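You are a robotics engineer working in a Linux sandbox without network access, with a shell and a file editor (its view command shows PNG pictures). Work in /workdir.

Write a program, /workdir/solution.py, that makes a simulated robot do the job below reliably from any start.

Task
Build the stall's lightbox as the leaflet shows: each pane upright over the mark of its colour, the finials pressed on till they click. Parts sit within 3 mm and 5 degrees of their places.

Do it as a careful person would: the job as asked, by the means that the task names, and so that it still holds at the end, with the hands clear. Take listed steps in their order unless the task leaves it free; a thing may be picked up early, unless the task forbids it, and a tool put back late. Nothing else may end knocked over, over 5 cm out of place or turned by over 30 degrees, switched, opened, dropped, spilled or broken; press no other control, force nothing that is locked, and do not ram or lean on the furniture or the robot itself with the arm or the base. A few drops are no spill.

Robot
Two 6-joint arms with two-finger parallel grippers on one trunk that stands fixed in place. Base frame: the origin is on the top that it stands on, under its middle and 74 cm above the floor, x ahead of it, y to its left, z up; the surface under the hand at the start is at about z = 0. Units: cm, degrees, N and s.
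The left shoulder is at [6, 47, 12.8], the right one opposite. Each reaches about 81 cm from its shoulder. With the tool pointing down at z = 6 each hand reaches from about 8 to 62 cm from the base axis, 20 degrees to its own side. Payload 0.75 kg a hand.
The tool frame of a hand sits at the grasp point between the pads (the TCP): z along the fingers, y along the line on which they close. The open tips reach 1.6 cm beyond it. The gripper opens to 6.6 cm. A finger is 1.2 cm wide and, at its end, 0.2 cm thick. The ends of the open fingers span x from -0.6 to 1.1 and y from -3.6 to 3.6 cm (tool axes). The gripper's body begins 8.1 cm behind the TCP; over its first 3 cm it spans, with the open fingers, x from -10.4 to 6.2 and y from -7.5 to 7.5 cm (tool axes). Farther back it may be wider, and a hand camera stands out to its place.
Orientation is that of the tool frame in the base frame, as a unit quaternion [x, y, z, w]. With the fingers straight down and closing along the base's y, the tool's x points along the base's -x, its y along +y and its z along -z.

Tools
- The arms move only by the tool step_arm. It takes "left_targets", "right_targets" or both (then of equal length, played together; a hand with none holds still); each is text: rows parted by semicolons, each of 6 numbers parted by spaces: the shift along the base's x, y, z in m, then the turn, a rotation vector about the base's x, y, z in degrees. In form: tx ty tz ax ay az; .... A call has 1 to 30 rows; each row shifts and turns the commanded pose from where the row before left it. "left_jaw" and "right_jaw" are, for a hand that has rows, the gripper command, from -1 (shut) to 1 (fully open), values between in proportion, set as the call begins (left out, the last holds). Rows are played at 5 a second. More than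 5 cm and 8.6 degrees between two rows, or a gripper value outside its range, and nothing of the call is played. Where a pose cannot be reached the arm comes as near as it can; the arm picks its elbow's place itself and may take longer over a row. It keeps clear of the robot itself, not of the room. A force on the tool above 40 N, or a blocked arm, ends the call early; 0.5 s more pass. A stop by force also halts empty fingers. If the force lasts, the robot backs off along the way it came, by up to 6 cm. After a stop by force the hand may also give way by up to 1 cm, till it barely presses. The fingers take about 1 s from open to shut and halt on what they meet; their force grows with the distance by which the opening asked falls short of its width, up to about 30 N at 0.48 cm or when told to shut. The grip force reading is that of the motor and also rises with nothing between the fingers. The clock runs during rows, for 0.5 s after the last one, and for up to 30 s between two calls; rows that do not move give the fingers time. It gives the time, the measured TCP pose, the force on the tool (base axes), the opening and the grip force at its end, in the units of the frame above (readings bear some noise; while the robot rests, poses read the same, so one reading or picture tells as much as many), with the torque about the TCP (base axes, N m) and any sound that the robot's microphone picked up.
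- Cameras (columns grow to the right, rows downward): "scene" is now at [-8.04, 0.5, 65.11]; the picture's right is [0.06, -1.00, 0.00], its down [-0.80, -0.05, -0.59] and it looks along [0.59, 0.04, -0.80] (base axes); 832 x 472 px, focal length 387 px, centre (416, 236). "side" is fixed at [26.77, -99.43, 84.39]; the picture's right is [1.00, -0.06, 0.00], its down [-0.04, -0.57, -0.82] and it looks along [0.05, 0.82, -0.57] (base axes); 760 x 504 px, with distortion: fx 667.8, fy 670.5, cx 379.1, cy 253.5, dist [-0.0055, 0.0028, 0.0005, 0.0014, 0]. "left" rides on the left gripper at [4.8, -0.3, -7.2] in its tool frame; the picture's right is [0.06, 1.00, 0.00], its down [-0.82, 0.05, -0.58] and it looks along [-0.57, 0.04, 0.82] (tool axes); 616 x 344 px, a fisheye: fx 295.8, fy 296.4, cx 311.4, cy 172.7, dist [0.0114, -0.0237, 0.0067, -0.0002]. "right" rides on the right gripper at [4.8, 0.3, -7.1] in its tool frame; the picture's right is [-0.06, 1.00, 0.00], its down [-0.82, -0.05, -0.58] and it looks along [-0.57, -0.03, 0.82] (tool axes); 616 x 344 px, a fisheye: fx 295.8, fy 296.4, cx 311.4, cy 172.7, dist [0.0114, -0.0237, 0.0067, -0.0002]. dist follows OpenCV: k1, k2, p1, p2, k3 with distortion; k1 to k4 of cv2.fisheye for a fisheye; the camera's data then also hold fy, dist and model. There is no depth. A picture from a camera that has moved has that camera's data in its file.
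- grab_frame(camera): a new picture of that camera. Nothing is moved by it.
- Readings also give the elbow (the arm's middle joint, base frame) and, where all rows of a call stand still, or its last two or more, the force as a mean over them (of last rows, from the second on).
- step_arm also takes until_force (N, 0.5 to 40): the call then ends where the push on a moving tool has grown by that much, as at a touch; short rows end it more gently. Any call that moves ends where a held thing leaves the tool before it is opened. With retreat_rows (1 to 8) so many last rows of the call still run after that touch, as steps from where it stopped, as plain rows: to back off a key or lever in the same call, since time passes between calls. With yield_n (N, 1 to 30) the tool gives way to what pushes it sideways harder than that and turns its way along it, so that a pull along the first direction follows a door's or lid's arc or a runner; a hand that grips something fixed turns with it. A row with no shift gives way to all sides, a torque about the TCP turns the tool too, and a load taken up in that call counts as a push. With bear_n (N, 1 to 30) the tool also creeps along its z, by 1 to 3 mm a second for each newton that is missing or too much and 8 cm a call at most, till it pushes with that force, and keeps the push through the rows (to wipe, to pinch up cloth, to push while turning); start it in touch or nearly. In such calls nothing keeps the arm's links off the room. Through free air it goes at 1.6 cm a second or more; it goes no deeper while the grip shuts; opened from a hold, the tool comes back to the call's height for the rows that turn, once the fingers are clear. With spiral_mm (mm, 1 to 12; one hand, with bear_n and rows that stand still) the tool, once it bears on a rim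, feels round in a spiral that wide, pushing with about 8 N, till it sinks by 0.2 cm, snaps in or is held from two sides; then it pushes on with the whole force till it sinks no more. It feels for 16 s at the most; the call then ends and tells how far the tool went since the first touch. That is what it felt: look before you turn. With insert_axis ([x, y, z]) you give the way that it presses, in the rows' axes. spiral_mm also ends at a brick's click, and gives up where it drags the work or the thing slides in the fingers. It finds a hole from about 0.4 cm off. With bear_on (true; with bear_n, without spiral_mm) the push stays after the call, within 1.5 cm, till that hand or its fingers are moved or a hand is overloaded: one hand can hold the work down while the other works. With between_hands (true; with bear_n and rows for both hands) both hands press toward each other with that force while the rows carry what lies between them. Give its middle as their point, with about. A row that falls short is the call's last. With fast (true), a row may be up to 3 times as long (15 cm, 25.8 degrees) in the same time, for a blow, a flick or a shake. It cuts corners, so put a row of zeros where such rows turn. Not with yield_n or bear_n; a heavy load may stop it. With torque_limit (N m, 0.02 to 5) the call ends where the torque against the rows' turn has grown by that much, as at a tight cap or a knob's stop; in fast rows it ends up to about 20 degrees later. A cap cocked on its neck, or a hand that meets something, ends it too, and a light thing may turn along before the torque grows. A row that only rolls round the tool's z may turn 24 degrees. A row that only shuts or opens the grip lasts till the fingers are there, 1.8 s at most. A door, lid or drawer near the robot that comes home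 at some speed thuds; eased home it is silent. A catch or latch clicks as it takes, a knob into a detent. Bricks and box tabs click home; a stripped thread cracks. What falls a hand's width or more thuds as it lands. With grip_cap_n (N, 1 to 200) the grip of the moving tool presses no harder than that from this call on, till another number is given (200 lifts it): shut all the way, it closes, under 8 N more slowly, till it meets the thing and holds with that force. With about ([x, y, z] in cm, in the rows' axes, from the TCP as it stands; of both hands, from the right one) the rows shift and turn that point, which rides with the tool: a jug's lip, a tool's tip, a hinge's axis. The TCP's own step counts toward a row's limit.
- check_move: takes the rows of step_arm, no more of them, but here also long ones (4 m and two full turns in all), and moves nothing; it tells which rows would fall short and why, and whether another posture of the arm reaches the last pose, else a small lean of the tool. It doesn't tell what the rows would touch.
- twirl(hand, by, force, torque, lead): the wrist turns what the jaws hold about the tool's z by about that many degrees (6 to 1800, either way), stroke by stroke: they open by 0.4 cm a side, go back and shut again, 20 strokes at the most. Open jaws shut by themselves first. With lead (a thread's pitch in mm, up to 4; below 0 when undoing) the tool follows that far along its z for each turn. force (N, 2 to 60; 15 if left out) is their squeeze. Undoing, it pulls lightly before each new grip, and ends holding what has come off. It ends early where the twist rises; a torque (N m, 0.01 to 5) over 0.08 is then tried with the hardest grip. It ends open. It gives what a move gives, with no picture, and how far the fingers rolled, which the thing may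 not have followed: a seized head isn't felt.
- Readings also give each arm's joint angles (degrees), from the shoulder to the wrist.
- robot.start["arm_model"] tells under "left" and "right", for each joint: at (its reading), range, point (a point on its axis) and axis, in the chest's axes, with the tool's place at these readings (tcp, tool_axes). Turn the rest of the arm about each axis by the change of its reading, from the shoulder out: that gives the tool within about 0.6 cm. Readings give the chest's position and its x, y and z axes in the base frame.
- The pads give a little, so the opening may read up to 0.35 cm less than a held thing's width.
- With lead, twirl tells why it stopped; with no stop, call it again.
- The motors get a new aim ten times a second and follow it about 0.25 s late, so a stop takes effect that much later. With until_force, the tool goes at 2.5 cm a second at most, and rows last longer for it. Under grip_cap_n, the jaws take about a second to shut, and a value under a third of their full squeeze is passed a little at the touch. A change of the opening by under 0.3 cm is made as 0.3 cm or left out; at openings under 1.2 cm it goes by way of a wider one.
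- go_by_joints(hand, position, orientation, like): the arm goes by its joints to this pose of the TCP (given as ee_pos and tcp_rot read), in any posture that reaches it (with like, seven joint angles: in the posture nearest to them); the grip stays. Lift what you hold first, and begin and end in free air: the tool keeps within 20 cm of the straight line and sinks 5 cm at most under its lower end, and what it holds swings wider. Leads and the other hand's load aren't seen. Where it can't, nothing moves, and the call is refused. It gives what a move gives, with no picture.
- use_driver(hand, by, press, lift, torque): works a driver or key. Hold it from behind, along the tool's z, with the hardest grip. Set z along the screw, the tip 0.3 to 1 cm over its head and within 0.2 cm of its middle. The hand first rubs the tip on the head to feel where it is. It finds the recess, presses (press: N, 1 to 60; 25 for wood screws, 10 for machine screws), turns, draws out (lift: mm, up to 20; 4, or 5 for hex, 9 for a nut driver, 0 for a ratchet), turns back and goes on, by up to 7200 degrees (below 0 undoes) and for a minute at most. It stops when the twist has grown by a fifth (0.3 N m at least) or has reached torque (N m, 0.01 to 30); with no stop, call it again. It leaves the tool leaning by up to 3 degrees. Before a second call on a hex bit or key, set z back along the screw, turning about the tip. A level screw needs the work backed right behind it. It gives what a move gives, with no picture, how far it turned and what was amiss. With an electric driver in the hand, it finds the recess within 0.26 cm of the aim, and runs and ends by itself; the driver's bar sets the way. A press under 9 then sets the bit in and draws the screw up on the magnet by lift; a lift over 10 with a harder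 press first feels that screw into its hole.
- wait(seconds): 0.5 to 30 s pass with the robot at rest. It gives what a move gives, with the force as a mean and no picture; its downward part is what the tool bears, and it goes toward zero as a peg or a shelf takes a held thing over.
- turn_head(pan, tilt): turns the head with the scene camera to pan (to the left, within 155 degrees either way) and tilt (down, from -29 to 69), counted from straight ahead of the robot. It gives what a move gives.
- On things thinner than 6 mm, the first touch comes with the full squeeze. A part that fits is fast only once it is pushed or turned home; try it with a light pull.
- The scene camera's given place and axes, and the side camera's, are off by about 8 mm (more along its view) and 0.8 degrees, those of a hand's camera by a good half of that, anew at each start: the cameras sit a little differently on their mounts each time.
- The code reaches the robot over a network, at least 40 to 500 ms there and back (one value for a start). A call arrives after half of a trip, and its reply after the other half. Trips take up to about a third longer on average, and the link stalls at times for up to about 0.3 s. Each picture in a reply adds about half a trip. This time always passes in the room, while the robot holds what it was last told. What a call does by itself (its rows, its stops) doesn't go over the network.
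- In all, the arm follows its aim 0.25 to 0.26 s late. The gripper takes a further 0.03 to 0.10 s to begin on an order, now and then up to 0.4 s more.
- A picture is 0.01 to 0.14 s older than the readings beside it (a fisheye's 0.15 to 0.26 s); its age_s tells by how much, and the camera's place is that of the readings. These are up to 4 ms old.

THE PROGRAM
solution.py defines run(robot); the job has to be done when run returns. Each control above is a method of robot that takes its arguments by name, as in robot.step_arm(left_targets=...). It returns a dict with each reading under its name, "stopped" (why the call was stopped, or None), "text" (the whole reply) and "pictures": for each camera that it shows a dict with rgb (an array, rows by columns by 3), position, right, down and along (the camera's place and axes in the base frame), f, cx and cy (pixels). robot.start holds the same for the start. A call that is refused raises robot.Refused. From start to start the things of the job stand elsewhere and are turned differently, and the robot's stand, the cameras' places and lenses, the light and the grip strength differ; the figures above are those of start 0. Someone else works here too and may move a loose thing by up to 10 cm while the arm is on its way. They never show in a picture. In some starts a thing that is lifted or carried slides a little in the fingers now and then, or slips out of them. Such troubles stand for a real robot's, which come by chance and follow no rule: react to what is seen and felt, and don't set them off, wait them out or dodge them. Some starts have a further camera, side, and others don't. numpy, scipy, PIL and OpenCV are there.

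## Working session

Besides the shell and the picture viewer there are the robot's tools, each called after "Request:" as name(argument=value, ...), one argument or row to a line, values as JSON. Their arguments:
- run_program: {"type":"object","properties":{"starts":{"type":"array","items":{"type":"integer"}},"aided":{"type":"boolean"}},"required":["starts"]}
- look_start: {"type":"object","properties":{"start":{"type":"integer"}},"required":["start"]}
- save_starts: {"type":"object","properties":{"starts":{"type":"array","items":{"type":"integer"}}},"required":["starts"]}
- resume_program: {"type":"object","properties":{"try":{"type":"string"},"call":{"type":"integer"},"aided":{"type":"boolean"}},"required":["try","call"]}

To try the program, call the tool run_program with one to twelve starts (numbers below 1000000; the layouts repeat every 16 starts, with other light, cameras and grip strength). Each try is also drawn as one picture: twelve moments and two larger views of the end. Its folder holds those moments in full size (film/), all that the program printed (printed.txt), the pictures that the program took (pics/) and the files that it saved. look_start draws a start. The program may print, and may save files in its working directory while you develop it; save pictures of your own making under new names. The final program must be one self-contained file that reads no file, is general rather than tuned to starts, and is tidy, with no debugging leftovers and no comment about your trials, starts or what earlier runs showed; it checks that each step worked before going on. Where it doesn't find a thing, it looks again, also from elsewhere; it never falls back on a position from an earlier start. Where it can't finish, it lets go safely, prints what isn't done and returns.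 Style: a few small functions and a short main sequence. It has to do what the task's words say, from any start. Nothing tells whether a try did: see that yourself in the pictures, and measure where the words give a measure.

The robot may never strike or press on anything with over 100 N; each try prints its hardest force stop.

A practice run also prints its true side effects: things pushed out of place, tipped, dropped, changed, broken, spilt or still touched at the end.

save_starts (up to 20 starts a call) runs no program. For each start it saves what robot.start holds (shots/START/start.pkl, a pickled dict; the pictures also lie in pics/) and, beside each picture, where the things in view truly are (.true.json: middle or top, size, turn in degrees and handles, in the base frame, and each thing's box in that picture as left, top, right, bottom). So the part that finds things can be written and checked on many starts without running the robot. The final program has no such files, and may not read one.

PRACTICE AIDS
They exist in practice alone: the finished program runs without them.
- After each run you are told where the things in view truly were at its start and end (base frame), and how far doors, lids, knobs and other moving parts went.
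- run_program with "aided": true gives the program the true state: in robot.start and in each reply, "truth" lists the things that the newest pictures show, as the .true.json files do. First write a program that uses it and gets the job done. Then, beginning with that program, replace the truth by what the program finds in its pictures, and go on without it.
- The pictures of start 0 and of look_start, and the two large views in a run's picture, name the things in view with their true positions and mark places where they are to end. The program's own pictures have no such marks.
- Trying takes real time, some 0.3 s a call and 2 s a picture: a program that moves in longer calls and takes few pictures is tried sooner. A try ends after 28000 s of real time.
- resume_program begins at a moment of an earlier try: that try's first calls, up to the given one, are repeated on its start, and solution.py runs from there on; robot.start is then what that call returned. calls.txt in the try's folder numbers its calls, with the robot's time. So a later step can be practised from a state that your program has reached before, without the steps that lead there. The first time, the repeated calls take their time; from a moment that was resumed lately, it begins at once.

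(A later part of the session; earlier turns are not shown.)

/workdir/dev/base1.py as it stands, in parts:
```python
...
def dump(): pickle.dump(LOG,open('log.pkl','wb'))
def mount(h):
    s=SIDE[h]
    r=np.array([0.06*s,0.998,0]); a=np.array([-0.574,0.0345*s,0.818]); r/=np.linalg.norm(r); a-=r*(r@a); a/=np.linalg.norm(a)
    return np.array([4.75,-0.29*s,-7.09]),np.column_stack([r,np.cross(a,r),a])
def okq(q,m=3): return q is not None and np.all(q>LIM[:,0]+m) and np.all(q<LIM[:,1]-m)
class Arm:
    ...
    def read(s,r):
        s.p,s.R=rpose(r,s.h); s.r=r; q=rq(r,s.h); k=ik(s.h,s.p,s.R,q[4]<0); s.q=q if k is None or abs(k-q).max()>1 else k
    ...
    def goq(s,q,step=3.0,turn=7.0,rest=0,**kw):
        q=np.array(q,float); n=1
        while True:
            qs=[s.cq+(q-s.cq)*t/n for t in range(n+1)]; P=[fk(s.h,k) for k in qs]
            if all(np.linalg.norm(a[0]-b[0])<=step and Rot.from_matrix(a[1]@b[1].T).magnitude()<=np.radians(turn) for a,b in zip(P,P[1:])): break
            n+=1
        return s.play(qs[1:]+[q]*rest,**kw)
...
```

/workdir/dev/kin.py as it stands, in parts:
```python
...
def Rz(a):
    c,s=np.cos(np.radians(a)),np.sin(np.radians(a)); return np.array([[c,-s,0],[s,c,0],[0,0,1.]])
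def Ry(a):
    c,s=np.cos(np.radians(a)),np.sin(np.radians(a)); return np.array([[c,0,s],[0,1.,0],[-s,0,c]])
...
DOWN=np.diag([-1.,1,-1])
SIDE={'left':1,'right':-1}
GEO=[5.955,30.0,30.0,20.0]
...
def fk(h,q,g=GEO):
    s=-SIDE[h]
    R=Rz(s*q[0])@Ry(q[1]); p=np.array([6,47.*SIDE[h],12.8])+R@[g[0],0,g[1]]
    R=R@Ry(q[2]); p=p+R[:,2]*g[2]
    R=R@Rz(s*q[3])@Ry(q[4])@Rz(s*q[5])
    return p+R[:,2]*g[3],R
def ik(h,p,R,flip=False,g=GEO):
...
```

```bash
cd /workdir; ls runs; grep -E "^j|home" runs/004_start0/printed.txt | cut -c1-130 | awk '{$3="";$4="";$5=""; print}' | sed 's/gap 6.6//'
```

```text
002_start13
003_start0
004_start0
004_start5
home left    [-0.36 1.16 -0.57 0.32 -0.06 -0.56] dp [ 0.37 -0.18 -0.65] F [2.2, -3.4, 0.7] 
j0 4.0    dq [-0.02 0.95 -0.03 0.04 -0.19 -0.25] dp [ 0.12 -0.19 -0.76] F [2.8, -4.0, 1.2] 
j0 4.2    dq [-0.07 0.94 -0.01 0.08 -0.04 0.12] dp [ 0.12 -0.12 -0.76] F [0.4, -0.5, -1.2] 
j0 4.4    dq [-0.12 0.93 -0.09 0.17 0.11 0.29] dp [ 0.1 -0.09 -0.71] F [0.2, 0.1, -0.2] 
j0 4.2    dq [ 0.12 0.95 -0.18 0.11 0.28 0.32] dp [-0.05 -0.16 -0.68] F [-0.2, 0.9, -1.4] 
j0 4.0    dq [ 0.33 0.91 -0.15 0.08 0.13 0.32] dp [-0.17 -0.28 -0.66] F [1.5, -1.4, -0.4] 
j0 3.6    dq [ 0.3 0.88 -0.15 0.11 -0.1 0.25] dp [-0.12 -0.33 -0.64] F [1.6, -2.9, 1.7] 
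j0 3.2    dq [ 0.46 0.88 -0.12 0.07 0.13 0.23] dp [-0.26 -0.32 -0.65] F [-0.6, 0.2, -1.2] 
j0 2.8    dq [ 0.3 0.77 0. 0.11 -0.14 0.25] dp [-0.14 -0.3 -0.63] F [1.5, -3.3, -0.1] 
j0 0.0    dq [ 0.12 0.9 -0.23 0.07 0.38 0.24] dp [-0.05 -0.13 -0.61] F [-0.2, 0.8, -1.1] 
j1 4.0    dq [ 0.09 -0.49 -0.13 -0.03 -0.1 0.21] dp [-0.04 -0.06 0.47] F [-0.6, -0.3, 1.0] 
j1 4.2    dq [ 0.11 -0.45 0.01 -0.03 -0.48 0.22] dp [ 0.01 -0.14 0.35] F [0.4, -0.4, 0.8] 
j1 4.4    dq [ 0.06 -0.11 -0.03 0.06 0.23 0.18] dp [-0.1 0.02 0.11] F [-2.0, 1.4, -1.6] 
j1 4.2    dq [ 0.12 0.13 -0.13 -0.01 -0.19 0.23] dp [-0. -0.15 -0.05] F [0.6, -0.8, 1.0] 
j1 4.0    dq [ 0.09 0.27 -0.02 0.06 -0.33 0.21] dp [ 0.01 -0.18 -0.22] F [1.6, -1.4, 0.9] 
j1 3.6    dq [ 0.12 0.69 -0.03 -0.01 -0.25 0.23] dp [ 0.03 -0.19 -0.56] F [1.9, -2.8, 1.3] 
j1 3.2    dq [ 0.11 0.99 0.07 0.02 -0.08 0.22] dp [-0.01 -0.15 -0.85] F [3.2, -2.5, 0.9] 
j1 2.8    dq [ 0.08 0.84 0.28 0.02 -0.32 0.2 ] dp [ 0.01 -0.14 -0.83] F [2.2, -2.7, 0.5] 
j1 0.0    dq [ 0.15 0.99 0.25 -0.02 -0.25 0.26] dp [ 0.01 -0.2 -0.93] F [0.7, -0.7, -0.6] 
j2 4.0    dq [ 0.1 0.9 -0.27 0.06 -0.14 0.22] dp [ 0.07 -0.25 -0.58] F [2.4, -2.6, 0.6] 
j2 4.2    dq [ 0.13 0.89 -0.31 -0.01 -0.19 0.24] dp [ 0.09 -0.28 -0.55] F [1.8, -2.0, 1.3] 
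j2 4.4    dq [ 0.11 0.84 -0.15 -0.01 -0.51 0.23] dp [ 0.13 -0.31 -0.6 ] F [2.6, -2.7, 0.7] 
j2 4.2    dq [ 0.11 0.81 0.08 -0.01 -0.5 0.23] dp [ 0.08 -0.25 -0.69] F [2.2, -3.3, 0.3] 
j2 4.0    dq [ 0.09 0.78 0.28 0.04 -0.16 0.21] dp [-0.03 -0.09 -0.76] F [0.9, 0.0, -0.9] 
j2 3.6    dq [ 0.11 0.84 0.54 -0.03 0.02 0.22] dp [-0.11 0.02 -0.93] F [-0.6, 1.0, -1.4] 
j2 3.2    dq [ 0.13 0.79 0.91 -0.07 -0.22 0.24] dp [-0.14 0.05 -1.08] F [0.5, -0.8, -1.0] 
j2 2.8    dq [ 0.09 0.78 0.79 0.02 -0.2 0.21] dp [-0.11 0.02 -1.02] F [0.0, -0.3, -1.0] 
j2 0.0    dq [ 0.06 0.6 1.47 0.04 -0.61 0.18] dp [-0.13 0.07 -1.25] F [0.2, -0.6, -1.1] 
j3 4.0    dq [ 0.07 0.63 0.83 -0.27 -0.67 0.21] dp [ 0.08 -0.05 -0.95] F [1.8, -2.5, 0.0] 
j3 4.2    dq [ 0.08 0.62 0.77 -0.38 -0.54 0.24] dp [ 0.08 -0.01 -0.91] F [1.1, -1.6, -0.6] 
j3 4.4    dq [ 0.08 0.55 0.82 -0.11 -0.16 0.18] dp [-0.08 0.06 -0.87] F [-0.1, -0.7, -0.3] 
j3 4.2    dq [ 0.06 0.55 0.77 0.06 -0.28 0.16] dp [-0.09 -0.01 -0.84] F [1.0, -1.2, 0.3] 
j3 4.0    dq [ 0.06 0.55 0.72 0.24 -0.4 0.15] dp [-0.1 -0.09 -0.82] F [1.2, -1.1, -0.5] 
j3 3.6    dq [ 0.07 0.51 0.72 0.25 -0.21 0.25] dp [-0.15 -0.04 -0.78] F [-0.7, 0.4, -1.2] 
j3 3.2    dq [0.02 0.55 0.22 0.4 0.2 0.2 ] dp [-0.15 -0.05 -0.55] F [-1.2, 0.7, -1.6] 
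j3 2.8    dq [0.1 0.51 0.22 0.2 0.08 0.2 ] dp [-0.12 -0.08 -0.52] F [0.9, 0.1, 0.4] 
j3 0.0    dq [ 0.04 0.49 0.23 0.32 -0.2 0.19] dp [-0.07 -0.15 -0.52] F [-1.2, 1.4, -0.4] 
j4 4.0    dq [ 0.09 0.54 0.13 0.04 -0.34 0.21] dp [ 0.03 -0.18 -0.5 ] F [-1.4, 1.3, -1.5] 
j4 4.2    dq [ 0.09 0.51 0.16 0.04 -0.54 0.21] dp [ 0.06 -0.23 -0.49] F [1.0, -1.0, 0.3] 
j4 4.4    dq [ 0.05 0.49 0.12 -0.06 -0.17 0.16] dp [ 0.05 -0.09 -0.45] F [-1.0, 0.7, -0.8] 
j4 4.2    dq [ 0.05 0.49 0.1 -0.06 0.05 0.16] dp [ 0. -0.04 -0.43] F [0.5, -0.6, -0.3] 
j4 4.0    dq [ 0.06 0.51 0.05 -0.06 0.28 0.16] dp [-0.04 0.01 -0.42] F [-0.5, 0.6, 0.2] 
j4 3.6    dq [0.03 0.41 0.17 0.13 0.23 0.16] dp [-0.09 0.01 -0.4 ] F [-0.7, 1.5, -0.6] 
j4 3.2    dq [ 0.1 0.47 0.03 -0.03 0.16 0.21] dp [-0.05 -0.05 -0.38] F [-0.5, 0.2, -1.6] 
j4 2.8    dq [ 0.09 0.49 -0.08 -0.05 -0.1 0.2 ] dp [ 0.04 -0.14 -0.35] F [-0.1, 0.4, -0.5] 
j4 0.0    dq [ 0.04 0.42 0.03 -0. 0.13 0.16] dp [-0.02 -0.03 -0.35] F [-0.1, -1.7, 0.7] 
j5 4.0    dq [ 0.08 0.38 0.08 -0.11 -0.11 -0.38] dp [ 0.02 -0.08 -0.35] F [0.9, -1.3, 1.0] 
j5 4.2    dq [ 0.11 0.49 -0.11 -0.11 -0.03 -0.55] dp [ 0.03 -0.13 -0.34] F [1.4, -0.4, 0.4] 
j5 4.4    dq [ 0.1 0.37 0.08 -0.07 -0.35 -0.07] dp [ 0.05 -0.16 -0.34] F [1.4, -1.2, 0.1] 
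j5 4.2    dq [ 0.1 0.37 0.08 -0.07 -0.35 0.25] dp [ 0.05 -0.16 -0.34] F [1.9, -1.8, 0.5] 
j5 4.0    dq [ 0.07 0.29 0.2 -0.2 -0.21 0.4 ] dp [ 0.05 -0.04 -0.34] F [0.6, -0.2, -1.5] 
j5 3.6    dq [ 0.08 0.28 0.2 -0.2 -0.2 0.81] dp [ 0.04 -0.04 -0.33] F [0.3, 0.7, -1.1] 
j5 3.2    dq [ 0.13 0.33 0.12 -0.29 -0.23 0.68] dp [ 0.06 -0.08 -0.33] F [1.7, -1.8, 0.6] 
j5 2.8    dq [ 0.07 0.34 0.08 0.12 -0.2 0.26] dp [-0.02 -0.14 -0.32] F [-0.1, -1.5, -0.4] 
j5 0.0    dq [ 0.08 0.45 -0.09 -0.02 0.05 0.65] dp [ 0. -0.1 -0.32] F [-0.3, -0.2, -0.6] 
home right    [-0.42 -0.5 1.19 0.45 -0.53 -0.67] dp [ 0.07 -0.27 -0.18] F [-1.6, -4.8, -2.2] 
```

```bash
cd /workdir; ls -la --time-style=full-iso runs/004_start5 runs/004_start0 | head -40; ls runs/004_start5/pics | tail -3; tail -3 runs/004_start5/printed.txt; tail -3 runs/004_start5/calls.txt; ls -la --time-style=full-iso runs/004_start5/pics | tail -2;  ls -la --time-style=full-iso runs/004_start0/pics | sed -n '4p;$p'
```

```text
runs/004_start0:
total 33000
drwxr-xr-x 4 agent agent     4096 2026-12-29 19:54:14.757155928 +0000 .
drwxr-xr-x 6 agent agent     4096 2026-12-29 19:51:21.353149590 +0000 ..
-rw-r--r-- 1 agent agent     3016 1970-01-01 00:00:00.000000000 +0000 calls.txt
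drwxr-xr-x 2 agent agent     4096 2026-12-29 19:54:14.741155927 +0000 film
-rw-r--r-- 1 agent agent  1573119 1970-01-01 00:00:00.000000000 +0000 film.png
-rw-r--r-- 1 agent agent 32173837 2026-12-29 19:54:07.157155650 +0000 log.pkl
drwxr-xr-x 2 agent agent     4096 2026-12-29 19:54:04.130801607 +0000 pics
-rw-r--r-- 1 agent agent    11562 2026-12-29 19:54:07.134608248 +0000 printed.txt
-rw-r--r-- 1 agent agent     5460 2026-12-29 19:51:21.360078869 +0000 solution.py

runs/004_start5:
total 44
drwxr-xr-x 4 agent agent  4096 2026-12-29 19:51:21.521149596 +0000 .
drwxr-xr-x 6 agent agent  4096 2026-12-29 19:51:21.353149590 +0000 ..
drwxr-xr-x 2 agent agent 12288 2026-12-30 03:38:01.498172973 +0000 .link
drwxr-xr-x 2 agent agent  4096 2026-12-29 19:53:35.329742594 +0000 pics
-rw-r--r-- 1 agent agent 11323 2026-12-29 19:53:34.784673107 +0000 printed.txt
-rw-r--r-- 1 agent agent  5460 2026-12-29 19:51:21.224736477 +0000 solution.py
167_right.png
169_right.json
169_right.png
view right t 158.1 dq [ 0.   -0.62  0.85  0.51 -0.06  0.31] dp [-0.27 -0.18  0.09] F [-1.2, -5.2, -1.7] gap 6.6 
view right t 159.7 dq [-0.14  0.97 -0.28  0.07  0.2   0.48] dp [ 0.2   0.06 -0.66] F [2.1, 3.0, 1.4] gap 6.6 
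view right t 161.7 dq [-0.84  0.69 -1.1   1.62  1.22  0.4 ] dp [ 0.17 -0.29 -0.08] F [-2.4, -3.5, -1.4] gap 6.6 
-rw-r--r-- 1 agent agent    268 1970-01-01 00:00:00.000000000 +0000 169_right.json
-rw-r--r-- 1 agent agent 320745 1970-01-01 00:00:00.000000000 +0000 169_right.png
-rw-r--r-- 1 agent agent    270 1970-01-01 00:00:00.000000000 +0000 000_left.json
-rw-r--r-- 1 agent agent 339640 1970-01-01 00:00:00.000000000 +0000 176_right.pngtail: cannot open 'runs/004_start5/calls.txt' for reading: No such file or directory
```

```bash
cd /workdir; cat > dev/t3.py <<'E'
import sys,time; sys.path.insert(0,'dev')
exec(open('dev/kin.py').read()); exec(open('dev/base1.py').read())
C=np.array([36.8,7,3.8]); rng=np.random.default_rng(1)
for h in SIDE:
    cq=ik(h,[26,30*SIDE[h],27],DOWN); n=0; tries=0
    while n<22 and tries<30000:
        tries+=1
        tilt=rng.uniform(0,45); az=rng.uniform(-180,180); roll=rng.uniform(-100,100)
        R=Rz(az)@Ry(-tilt)@Rz(-az)@Rz(roll)@DOWN
        mp,mR=mount(h)
        d=R@(Ry(-rng.uniform(10,35))@[0,0,1]); cam=C-d*rng.uniform(22,32); p=cam-R@mp
        q=ik(h,p,R)
        if not okq(q,8) or q[4]<25 or p[2]<19 or p[0]>42: continue
        if min(fk(h,cq+(q-cq)*t)[0][2] for t in np.linspace(0,1,9))<19: continue
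        if abs(q-cq).max()>120: continue
        cq=q; n+=1
    print(h,n,tries,cq.round(1),fk(h,cq)[0])
E
timeout 100 python3 dev/t3.py
```

```text
left 22 61 [ 67.3  22.2  66.6 -12.4  90.2  78.7] [28.16001515  5.11866348 19.43050895]
right 22 196 [54.8 46.2 25.5  9.1 95.1  0.4] [37.29594294  2.81534278 19.38969717]
```

```bash
cd /workdir; grep -c "view right" runs/004_start5/printed.txt; ls runs/004_start5/pics/*right.png | grep -v 000_ | wc -l; ps aux | head -20
```

```text
22
22
USER       PID %CPU %MEM    VSZ   RSS TTY      STAT START   TIME COMMAND
root         1  0.1  0.3  64708 12676 ?        S<Ll Dec29   0:49 /process_api --firecracker-init --addr 0.0.0.0:2024 --max-ws-buffer-size 32768 --block-local-connections --log-vsock-port 5002 --control-vsock-port 5001 --listen-vsock-port 2024 --tcp-readiness-only --auth-required
root         2  0.0  0.0      0     0 ?        S    Dec29   0:00 [kthreadd]
root         3  0.0  0.0      0     0 ?        S    Dec29   0:00 [pool_workqueue_release]
root         4  0.0  0.0      0     0 ?        I<   Dec29   0:00 [kworker/R-rcu_gp]
root         5  0.0  0.0      0     0 ?        I<   Dec29   0:00 [kworker/R-sync_wq]
root         6  0.0  0.0      0     0 ?        I<   Dec29   0:00 [kworker/R-kvfree_rcu_reclaim]
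root         7  0.0  0.0      0     0 ?        I<   Dec29   0:00 [kworker/R-slub_flushwq]
root         8  0.0  0.0      0     0 ?        I<   Dec29   0:00 [kworker/R-netns]
root        10  0.0  0.0      0     0 ?        I<   Dec29   0:00 [kworker/0:0H-kblockd]
root        11  0.0  0.0      0     0 ?        I    Dec29   0:00 [kworker/0:1-cgroup_pidlist_destroy]
root        13  0.0  0.0      0     0 ?        I<   Dec29   0:00 [kworker/R-mm_percpu_wq]
root        14  0.0  0.0      0     0 ?        S    Dec29   0:00 [ksoftirqd/0]
root        15  0.0  0.0      0     0 ?        I    Dec29   0:00 [rcu_preempt]
root        16  0.0  0.0      0     0 ?        S    Dec29   0:00 [rcu_exp_par_gp_kthread_worker/0]
root        17  0.0  0.0      0     0 ?        S    Dec29   0:00 [rcu_exp_gp_kthread_worker]
root        18  0.0  0.0      0     0 ?        S    Dec29   0:00 [migration/0]
root        19  0.0  0.0      0     0 ?        I<   Dec29   0:00 [kworker/R-vmap_drain]
root        20  0.0  0.0      0     0 ?        I<   Dec29   0:00 [kworker/R-vmap_drain_helpers]
root        21  0.0  0.0      0     0 ?        S    Dec29   0:00 [cpuhp/0]
```

```bash
cd /workdir; python3 -c "
exec(open('dev/kin.py').read())
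q=ik('right',[34,-1,22],DOWN); print(q, np.array(q,float))"
cat > dev/guard.py <<'E'
import faulthandler, signal, threading, os, sys
def watchdog(seconds):
    def bark():
        print('WATCHDOG', flush=True); faulthandler.dump_traceback(file=sys.stdout); sys.stdout.flush()
        import _thread; _thread.interrupt_main()
        threading.Timer(20, lambda: os._exit(3)).start()
    t = threading.Timer(seconds, bark); t.daemon = True; t.start(); return t
E
python3 - <<'E'
import re
s=open('/workdir/dev/base1.py').read()
s=s.replace("""        q=np.array(q,float); n=1
        while True:
""","""        assert okq(q,0),q
        q=np.array(q,float)
        for n in range(1,200):
""").replace("            n+=1\n","")
open('/workdir/dev/base1.py','w').write(s)
E
grep -n "while" dev/base1.py; timeout 20 python3 -c "
exec(open('dev/guard.py').read())
watchdog(1)
while 1: pass
" 2>&1 | tail -3
```

```text
None nan
21:        while rows:
    while 1: pass
          ^
KeyboardInterrupt
```

```bash
cd /workdir; cat > dev/cam0.py <<'E'
import cv2, json, numpy as np
from scipy.spatial.transform import Rotation as Rot
class Cam:
    def __init__(s,d):
        s.d=d; s.p=np.array(d['position'],float); R=np.column_stack([d['right'],d['down'],d['along']]); u,_,v=np.linalg.svd(R); s.R=u@v
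        s.f=np.array([d['f'],d.get('fy',d['f'])]); s.c=np.array([d['cx'],d['cy']]); s.fish=d.get('model')=='fisheye'; s.k=np.array(d.get('dist',[0]*5)); s.rgb=d.get('rgb')
    def moved(s,x,about=None):
        import copy
        c=copy.copy(s); D=Rot.from_rotvec(x[3:6]).as_matrix(); about=s.p if about is None else about
        c.R=D@s.R; c.p=about+D@(s.p-about)+x[:3]; return c
    def px(s,P):
        v=(np.asarray(P,float)-s.p)@s.R
        if s.fish:
            r=np.hypot(v[...,0],v[...,1])+1e-12; t=np.arctan2(r,v[...,2]); t2=t*t
            m=t*(1+t2*(s.k[0]+t2*(s.k[1]+t2*(s.k[2]+t2*s.k[3]))))/r
        else: m=1/v[...,2]
        return v[...,:2]*m[...,None]*s.f+s.c
    def ray(s,u):
        w=(np.asarray(u,float)-s.c)/s.f; r=np.linalg.norm(w,axis=-1)+1e-12
        if s.fish:
            t=r.copy()
            for _ in range(6): t2=t*t; t=r/(1+t2*(s.k[0]+t2*(s.k[1]+t2*(s.k[2]+t2*s.k[3]))))
        else: t=np.arctan(r)
        return np.concatenate([w*(np.sin(t)/r)[...,None],np.cos(t)[...,None]],-1)@s.R.T
    def on(s,u,z):
        d=s.ray(u); return s.p+d*((z-s.p[2])/d[...,2])[...,None]
def load(f):
    d=json.load(open(f[:-4]+'.json')); d['rgb']=cv2.imread(f)[:,:,::-1].copy(); return Cam(d)
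def ortho(c,x0,x1,y0,y1,z,s=30):
    X,Y=np.meshgrid(np.arange(x1,x0,-1/s),np.arange(y1,y0,-1/s),indexing='ij')
    u=c.px(np.stack([X,Y,X*0+z],-1)).astype(np.float32)
    return cv2.remap(c.rgb,u[...,0],u[...,1],cv2.INTER_CUBIC)
E
cat > dev/t4.py <<'E'
import sys,glob; sys.path.insert(0,'dev')
from cam0 import *
fs=sorted(glob.glob('runs/004_start0/pics/*left.png'))[1:9]+sorted(glob.glob('runs/004_start5/pics/*left.png'))[1:3]+sorted(glob.glob('runs/004_start5/pics/*right.png'))[1:3]
ims=[]
for f in fs:
    y=2 if 'start0' in f else 7
    i=ortho(load(f),26.8,46.8,y-10,y+10,3.8,16); ims.append(i[:320,:320,::-1])
cv2.imwrite('v.png',np.vstack([np.hstack(ims[i:i+4]) for i in (0,4,8)]))
E
python3 dev/t4.py
```

```text
(no output)
```

View /workdir/v.png

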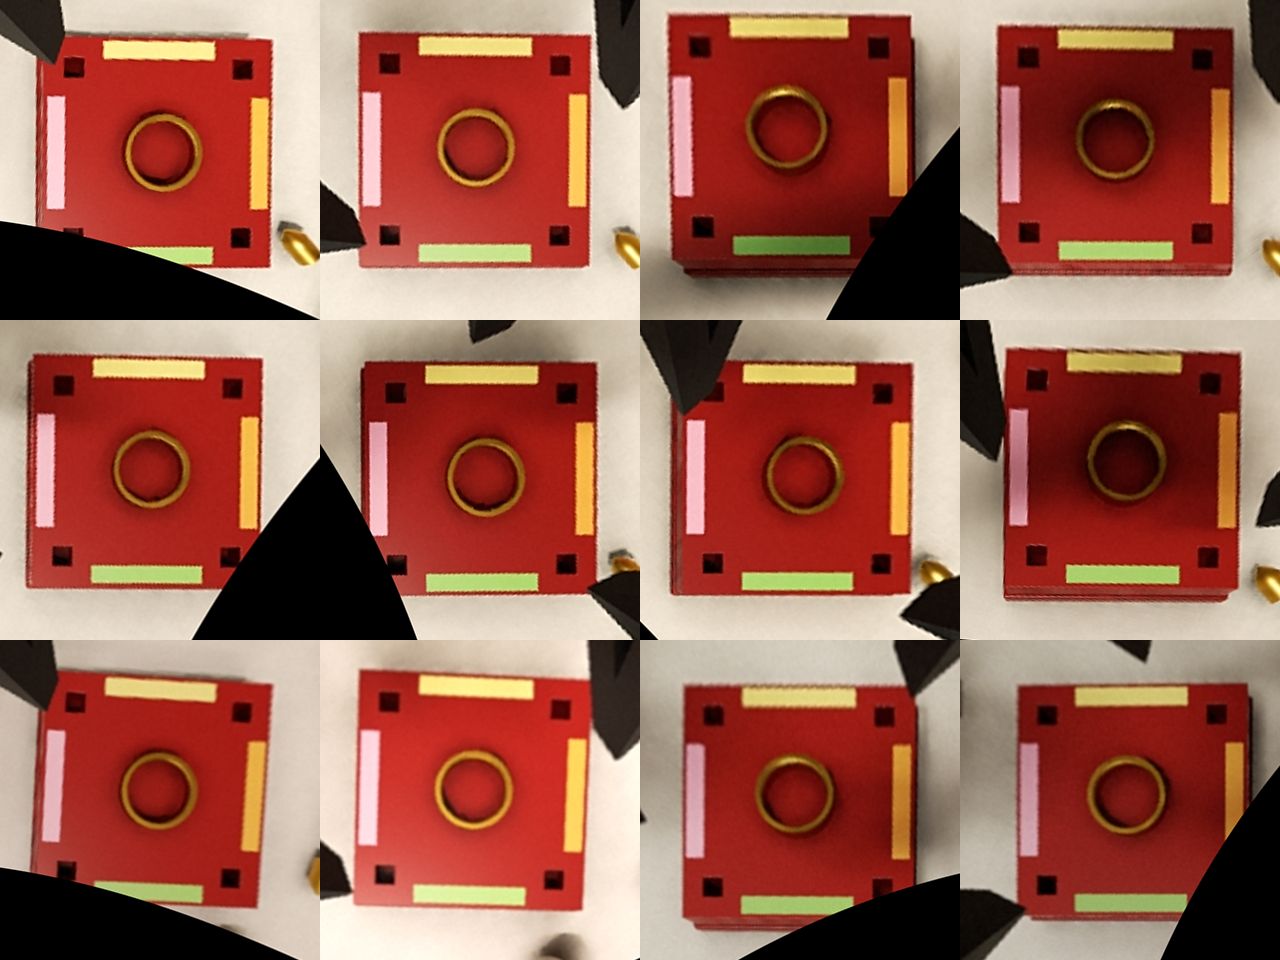

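```bash
cd /workdir; cat > dev/pl0.py <<'E'
import sys,glob; sys.path.insert(0,'dev')
from cam0 import *
from kin import *
from scipy.optimize import least_squares
from scipy.ndimage import map_coordinates, gaussian_filter1d
# dims: half top, socket centre, socket half, mark centre, mark half w, mark half l, ring outer, ring inner, ring h
D0=np.array([7.4,5.45,0.65,6.6,0.6,3.6,2.5,2.05,0.9])
def rect(cx,cy,a,b,n,z=0):
    c=np.array([[a,b],[-a,b],[-a,-b],[a,-b]]); P=[];N=[]
    for i in range(4):
        p,q=c[i],c[(i+1)%4]; k=n[i%2]
        for t in (np.arange(k)+1)/(k+1):
            P.append([*(p+(q-p)*t+[cx,cy]),z]); d=(q-p)/np.linalg.norm(q-p); N.append([d[1],-d[0],0])
    return np.array(P),np.array(N)
def model(D):
    P=[];N=[];K=[]
    def add(pn,k,M=np.eye(3)): P.append(pn[0]@M.T);N.append(pn[1]@M.T);K.extend([k]*len(pn[0]))
    add(rect(0,0,D[0],D[0],(14,14)),0)
    for i in range(4):
        add(rect(D[1],D[1],D[2],D[2],(2,2)),1,Rz(90*i)); add(rect(D[3],0,D[4],D[5],(2,9)),2,Rz(90*i))
    a=np.linspace(0,2*np.pi,16,endpoint=False); e=np.c_[np.cos(a),np.sin(a),0*a]
    add((e*D[6]+[0,0,D[8]],e),3); add((e*D[7]+[0,0,D[8]],-e),4)
    return np.vstack(P),np.vstack(N),np.array(K)
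W=np.array([[0,1,0],[1,0,0],[0,-1,0],[0,-1,0],[0,-1,0.]])
def isred(c): return (c[...,0]>2.2*c[...,1])&(c[...,0]>35)
def measure(c,P,N,K,rng):
    u=c.px(P); T=np.cross(N,[0,0,1.]); t=c.px(P+T*0.05)-u; t/=np.linalg.norm(t,axis=1)[:,None]
    n=np.c_[t[:,1],-t[:,0]]; n*=np.sign(((c.px(P+N*0.05)-u)*n).sum(1))[:,None]
    s=np.arange(-rng-4,rng+4.01,0.5)
    prof=0
    for o in (-1.5,0,1.5):
        g=(u[:,None]+t[:,None]*o+n[:,None]*s[None,:,None]).astype(np.float32)
        prof=prof+cv2.remap(c.rgb.astype(np.float32),g[...,0],g[...,1],cv2.INTER_LINEAR)/3
    d=gaussian_filter1d((prof*W[K][:,None]).sum(-1),2,axis=1,order=1)*2
    d[:,:7]=0; d[:,-7:]=0
    i=d.argmax(1).clip(7,len(s)-8); r=np.arange(len(P)); a,b,e=d[r,i-1],d[r,i],d[r,i+1]
    off=s[i]+0.5*np.clip(0.5*(a-e)/(a-2*b+e-1e-9),-1,1)
    ins,out=prof[r,i-5],prof[r,i+5]
    ok=(b>6)&(a>0)&(e>0)&(u[:,0]>8)&(u[:,0]<c.rgb.shape[1]-8)&(u[:,1]>8)&(u[:,1]<c.rgb.shape[0]-8)
    ok&=np.where(K==0,isred(ins)&(out[:,1]>60),isred(out))
    v=c.p-P; ok&=~((K==0)&((v*N).sum(1)>0))
    return u+n*off[:,None],n,ok
def coarse(c,C):
    o=ortho(c,C[0]-11,C[0]+11,C[1]-11,C[1]+11,C[2],5).astype(np.float32)
    f=isred(o)*1.0-((o[...,1]>70))*1.0
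    T=-np.ones((86,86),np.float32); T[6:80,6:80]=1
    for k in range(4): T[7:13,25:61]=-2; T=np.rot90(T).copy()
    m=cv2.matchTemplate(f.astype(np.float32),T,cv2.TM_CCORR); i=np.unravel_index(m.argmax(),m.shape)
    return c.moved(np.array([(i[0]-12)/5,(i[1]-12)/5,0,0,0,0]))
def fit(c,C,D=D0):
    c=coarse(c,C); P,N,K=model(D); P=P+C
    for rng in (7,4,2,2):
        U,n,ok=measure(c,P,N,K,rng)
        if rng>2: ok&=K<3
        r=least_squares(lambda x:np.r_[((c.moved(x,C).px(P[ok])-U[ok])*n[ok]).sum(1),x[:3]/3,x[3:]/0.2],np.zeros(6),loss='cauchy',f_scale=rng/4)
        c=c.moved(r.x,C)
    return c,U,n,ok,np.median(abs(r.fun[:-6]))
if __name__=='__main__':
    import pickle
    out=[]
    for run,y in (('004_start0',2),('004_start5',7)):
        for f in sorted(glob.glob(f'runs/{run}/pics/*t.png'))[2:]:
            C=np.array([36.8,y,3.8]); c0=load(f); c,U,n,ok,e=fit(c0,C)
            out.append((f,c0,c,C,U,n,ok))
    K=model(D0)[2]
    from scipy.sparse import lil_matrix
    for grp in [(r,h) for r in('start0','start5') for h in SIDE]:
        G=[o for o in out if grp[0] in o[0] and grp[1] in o[0] and o[6].sum()>80]
        def res(x):
            D=np.r_[D0[0],x[:8]]; P=model(D)[0]
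            return np.concatenate([((o[2].moved(x[8+6*i:14+6*i],o[3]).px(P[o[6]]+o[3])-o[4][o[6]])*o[5][o[6]]).sum(1) for i,o in enumerate(G)])
        r=least_squares(res,np.r_[D0[1:],np.zeros(6*len(G))],loss='soft_l1',f_scale=0.3,max_nfev=12)
        print(grp,len(G),r.x[:8].round(3),np.median(abs(r.fun)).round(3))
E
timeout 550 python3 dev/pl0.py
```

```text
('start0', 'left') 22 [5.434 0.629 6.571 0.556 3.585 2.373 2.002 0.801] 0.135
('start0', 'right') 18 [5.465 0.598 6.607 0.587 3.64  2.427 2.005 0.839] 0.131
('start5', 'left') 22 [5.446 0.616 6.585 0.573 3.613 2.396 2.    0.812] 0.134
('start5', 'right') 22 [5.448 0.614 6.586 0.571 3.612 2.399 2.006 0.822] 0.134
```

```bash
cd /workdir; sed -i 's/^D0=.*/D0=np.array([7.4,5.45,0.62,6.59,0.57,3.61,2.4,2.0,0.8])/' dev/pl0.py; cat > dev/t5.py <<'E'
from pl0 import *
import pickle
exec(open('dev/base1.py').read())
out=[]
for run,y in (('004_start0',2),('004_start5',7)):
    for f in sorted(glob.glob(f'runs/{run}/pics/*t.png'))[2:]:
        h='left' if 'left' in f else 'right'
        C=np.array([36.8,y,3.9]); c0=load(f); c,U,n,ok,e=fit(c0,C)
        if ok.sum()<80: continue
        P=model(D0)[0][ok]+C
        fn=lambda x:((c.moved(x).px(P)-U[ok])*n[ok]).sum(1)
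        J=np.array([(fn(np.eye(6)[k]*1e-5)-fn(np.zeros(6)))/1e-5 for k in range(6)]).T
        mp,mR=mount(h); R=c0.R@mR.T; q=ik(h,c0.p-R@mp,R)
        out.append(dict(run=run,h=h,q=q,p=c.p,R=c.R,H=J.T@J/0.4**2,f=f,p0=c0.p,R0=c0.R))
pickle.dump(out,open('dev/cal.pkl','wb'))
for o in out[::4]: print(o['f'][5:],o['q'].round(0),(o['p']-o['p0']).round(2),Rot.from_matrix(o['R']@o['R0'].T).as_rotvec(degrees=True).round(1),(np.sqrt(np.diag(np.linalg.inv(o['H'])))*[1,1,1,57,57,57]).round(2))
E
timeout 500 python3 dev/t5.py
cat > dev/t6.py <<'E'
import sys; sys.path.insert(0,'dev')
from kin import *
import pickle
from scipy.optimize import least_squares
exec(open('dev/base1.py').read())
np.set_printoptions(suppress=True,linewidth=160,precision=2)
out=pickle.load(open('dev/cal.pkl','rb'))
def chain(h,q):
    s=-SIDE[h]; o=np.array([6,47.*SIDE[h],12.8]); R1=Rz(s*q[0]); R2=R1@Ry(q[1]); e=o+R2@[5.955,0,30]; R3=R2@Ry(q[2]); w=e+R3[:,2]*30; R4=R3@Rz(s*q[3]); R5=R4@Ry(q[4]); R6=R5@Rz(s*q[5])
    pts=[o,o,e,w,w,w]; ax=[s*R1[:,2],R1[:,1],R1[:,1],s*R3[:,2],R4[:,1],s*R5[:,2]]
    ms=[(0.93,o+R2@[0.2,0,21],1),(0.32,e+R3[:,2]*10.5,2),(0.41,e+R3[:,2]*25,3),(0.115,w+R5[:,2]*4.7,4),(0.6,w+R6@[-1.0,0,11],5)]
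    tau=[sum(ax[j]@np.cross(c-pts[j],[0,0,-9.81*m])/100 for m,c,k in ms if k>=j) for j in range(6)]
    return np.array(tau)
def pred(x,o):
    h=o['h']; tau=chain(h,o['q'])
    p,R=fk(h,o['q']+x[:6]+x[12:18]*tau+x[18:24]*np.tanh(tau/0.03)+x[24:30]*o['dir'],np.array(GEO)+x[36:40]); mp,mR=mount(h)
    B=Rot.from_rotvec(np.radians(x[33:36])).as_matrix(); o0=np.array([6,47.*SIDE[h],12.8])
    return B@(p+R@(mp+x[6:9])-o0)+o0+x[30:33],B@R@Rot.from_rotvec(np.radians(x[9:12])).as_matrix()@mR
for grp in [(r,h) for r in('start0','start5') for h in SIDE]:
    G=[o for o in out if grp[0] in o['run'] and grp[1]==o['h']]
    for i,o in enumerate(G): o['dir']=np.sign(o['q']-G[i-1]['q'])*(i>0)
    for name,idx in (('off',range(12)),('+sag',range(18)),('+lash',range(24)),('+dir',range(30)),('sag+base',[*range(18),*range(30,40)]),('all',range(40))):
        idx=list(idx); sig=np.r_[[2]*6,[.4]*3,[.6]*3,[2]*6,[1]*12,[.3]*3,[.5]*3,[.2]*4]
        def err(v):
            x=np.zeros(40); x[idx]=v; E=[]
            for o in G:
                p,R=pred(x,o); E.append(np.r_[p-o['p'],Rot.from_matrix(R@o['R'].T).as_rotvec()])
            return np.array(E)
        def res(v): return np.r_[(err(v)/[.1,.1,.1,.004,.004,.004]).ravel(),v/sig[idx]]
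        r=least_squares(res,np.zeros(len(idx)))
        print(grp,name,(err(r.x)*[1,1,1,57,57,57]).std(0),'cost %.0f'%r.cost)
        if name in('+sag','all'): print('    ',r.x)
E
timeout 500 python3 dev/t6.py
```

```text
004_start0/pics/005_left.png [42. 33. 50. 21. 96. 26.] [-0.2   0.66  0.51] [-1.4  0.7  0.2] [0.06 0.06 0.04 0.15 0.14 0.06]
004_start0/pics/015_left.png [42.  7. 84. 22. 71. 93.] [-0.42  0.13  0.71] [-1.5  0.6  0.5] [0.11 0.09 0.05 0.18 0.21 0.06]
004_start0/pics/025_left.png [ 43.  37.  42.  18. 103. -12.] [0.17 0.84 0.25] [-1.6  0.6  0.1] [0.06 0.05 0.04 0.13 0.13 0.06]
004_start0/pics/035_left.png [59. 12. 85. -5. 64. 55.] [-0.65  0.44  0.27] [-0.9  0.7  0.4] [0.04 0.05 0.04 0.12 0.11 0.06]
004_start0/pics/045_left.png [ 45.   9.  86.   7.  77. -36.] [0.1  0.67 0.19] [-1.4  0.4  0.5] [0.06 0.03 0.04 0.09 0.11 0.06]
004_start0/pics/055_left.png [70. 14. 80. -9. 77. 66.] [-0.62  0.49  0.23] [-0.8  0.9  0.2] [0.03 0.05 0.04 0.11 0.08 0.06]
004_start0/pics/132_right.png [61. 24. 62. -5. 81. 16.] [ 0.5   0.23 -0.62] [ 2.3  4.  -0.9] [0.06 0.06 0.04 0.13 0.13 0.08]
004_start0/pics/142_right.png [66. 28. 54. -5. 90. 60.] [ 0.95 -0.19 -0.53] [ 2.2  3.7 -0.7] [0.04 0.06 0.04 0.13 0.11 0.05]
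004_start0/pics/151_right.png [ 52.  39.  36.   9. 102.  -6.] [ 0.19  0.08 -0.64] [ 2.8  3.8 -0.1] [0.07 0.06 0.05 0.16 0.15 0.07]
004_start0/pics/160_right.png [54. 31. 50. 10. 94. 32.] [ 0.53  0.06 -0.43] [ 2.8  3.5 -0.5] [0.06 0.06 0.04 0.13 0.13 0.05]
004_start0/pics/171_right.png [67. 29. 48. -7. 95. 57.] [ 0.92 -0.2  -0.55] [ 2.   3.7 -0.4] [0.05 0.07 0.04 0.14 0.12 0.06]
004_start5/pics/007_left.png [44. 25. 59. 23. 98. 72.] [0.25 0.38 0.78] [-2.   1.9  1.8] [0.11 0.11 0.03 0.22 0.22 0.06]
004_start5/pics/016_left.png [37.  1. 92. 24. 72. 87.] [ 0.36 -0.18  0.8 ] [-1.8  2.3  2.5] [0.12 0.1  0.05 0.19 0.23 0.06]
004_start5/pics/026_left.png [59. 11. 83. -1. 81. 43.] [-0.31  0.09  0.33] [-2.1  1.7  3.6] [0.04 0.06 0.04 0.12 0.1  0.05]
004_start5/pics/036_left.png [ 47.  34.  48.  19. 110.  51.] [0.32 0.77 0.79] [-2.7  1.7  2.2] [0.07 0.08 0.03 0.17 0.16 0.05]
004_start5/pics/045_left.png [60. 25. 58.  2. 99. 68.] [-0.06  0.11  0.48] [-1.6  1.8  2.6] [0.05 0.07 0.04 0.14 0.12 0.06]
004_start5/pics/055_left.png [ 68.  23.  67. -13.  90.  79.] [ 0.17 -0.04  0.45] [-1.9  2.5  3. ] [0.03 0.05 0.04 0.12 0.09 0.06]
004_start5/pics/128_right.png [64. 38. 39. -5. 90. 17.] [-0.3  -0.03  0.46] [ 1.1 -0.   0.1] [0.06 0.06 0.04 0.14 0.14 0.09]
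004_start5/pics/138_right.png [ 40.  39.  39.  28.  96. -41.] [0.07 0.24 0.28] [ 1.1 -0.1  0.1] [0.06 0.04 0.07 0.14 0.13 0.07]
004_start5/pics/147_right.png [ 67.  37.  41.  -2.  82. 120.] [-0.58 -0.59  0.33] [ 0.6 -0.5  1.7] [0.05 0.07 0.04 0.14 0.12 0.05]
004_start5/pics/156_right.png [58. 26. 62.  3. 72.  0.] [ 0.09 -0.16  0.63] [0.9 0.9 0.1] [0.06 0.05 0.04 0.13 0.13 0.09]
004_start5/pics/165_right.png [67. 33. 48. -5. 95. 30.] [-0.17  0.01  0.5 ] [ 1.1 -0.2  0.5] [0.04 0.05 0.05 0.12 0.11 0.06]
('start0', 'left') off [0.05 0.05 0.06 0.1  0.13 0.05] cost 18
('start0', 'left') +sag [0.06 0.05 0.05 0.08 0.1  0.05] cost 16
     [-0.42 -0.33  1.29  1.38 -0.77 -0.3   0.57  0.36 -0.41 -0.04 -0.08 -0.05  0.   -0.   -0.2  -0.46 -0.09 -0.35]
('start0', 'left') +lash [0.05 0.05 0.05 0.08 0.1  0.04] cost 16
('start0', 'left') +dir [0.06 0.05 0.05 0.08 0.09 0.05] cost 15
('start0', 'left') sag+base [0.04 0.03 0.04 0.08 0.1  0.03] cost 11
('start0', 'left') all [0.04 0.04 0.03 0.08 0.08 0.03] cost 10
     [-0.35  0.23  0.3   1.48 -0.74 -0.22  0.54  0.33 -0.31 -0.06  0.01 -0.05  0.    0.   -0.01 -0.01 -0.08  0.    0.    0.06  0.07 -0.08  0.03 -0.04 -0.01  0.
 -0.01 -0.05  0.01  0.02  0.01  0.15  0.02 -0.3  -0.39  0.02 -0.   -0.01 -0.   -0.08]
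('start0', 'right') off [0.1  0.08 0.1  0.12 0.19 0.15] cost 56
('start0', 'right') +sag [0.1  0.08 0.09 0.13 0.19 0.15] cost 54
     [-1.64 -0.75  2.18  4.13  0.57 -0.27 -0.61  0.19  1.26 -0.67 -0.21 -0.07 -0.   -0.   -0.47  0.05  0.48 -1.  ]
('start0', 'right') +lash [0.09 0.08 0.09 0.14 0.19 0.13] cost 53
('start0', 'right') +dir [0.09 0.07 0.09 0.14 0.19 0.13] cost 51
('start0', 'right') sag+base [0.05 0.03 0.07 0.09 0.16 0.07] cost 24
('start0', 'right') all [0.05 0.03 0.07 0.09 0.16 0.06] cost 24
     [-1.26  0.03  0.34  3.87  0.85  0.01 -0.64  0.24  0.69 -0.59 -0.17 -0.05  0.    0.   -0.28 -0.53  0.25 -0.03  0.    0.01  0.08 -0.    0.03 -0.15 -0.01 -0.01
 -0.02  0.01 -0.02 -0.01  0.05 -0.17 -0.24  0.26  0.16 -0.08 -0.04 -0.19 -0.04  0.17]
('start5', 'left') off [0.17 0.18 0.11 0.41 0.39 0.47] cost 198
('start5', 'left') +sag [0.17 0.18 0.12 0.36 0.35 0.48] cost 185
     [-1.16 -0.37  1.36  2.98 -0.06  1.36  0.2   0.09  0.09  0.02 -0.16 -0.14  0.   -0.03 -0.34  1.34  0.84 -1.37]
('start5', 'left') +lash [0.17 0.18 0.12 0.37 0.35 0.46] cost 183
('start5', 'left') +dir [0.14 0.14 0.08 0.32 0.26 0.31] cost 110
('start5', 'left') sag+base [0.16 0.16 0.1  0.35 0.36 0.48] cost 173
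('start5', 'left') all [0.13 0.13 0.08 0.31 0.27 0.31] cost 104
     [-1.01  0.31  0.8   2.85 -0.4   1.42  0.26  0.09 -0.27 -0.09 -0.14 -0.15 -0.   -0.08 -0.36  0.17 -0.17  0.06  0.    0.08  0.2  -0.05  0.14  0.11 -0.2  -0.16
 -0.28 -0.32 -0.18 -0.56 -0.01  0.    0.01  0.12  0.19  0.06 -0.04 -0.14 -0.22 -0.07]Traceback (most recent call last):
  File "/workdir/dev/t6.py", line 21, in <module>
    for i,o in enumerate(G): o['dir']=np.sign(o['q']-G[i-1]['q'])*(i>0)
                                              ~~~~~~^~~~~~~~~~~~
TypeError: unsupported operand type(s) for -: 'NoneType' and 'float'
```

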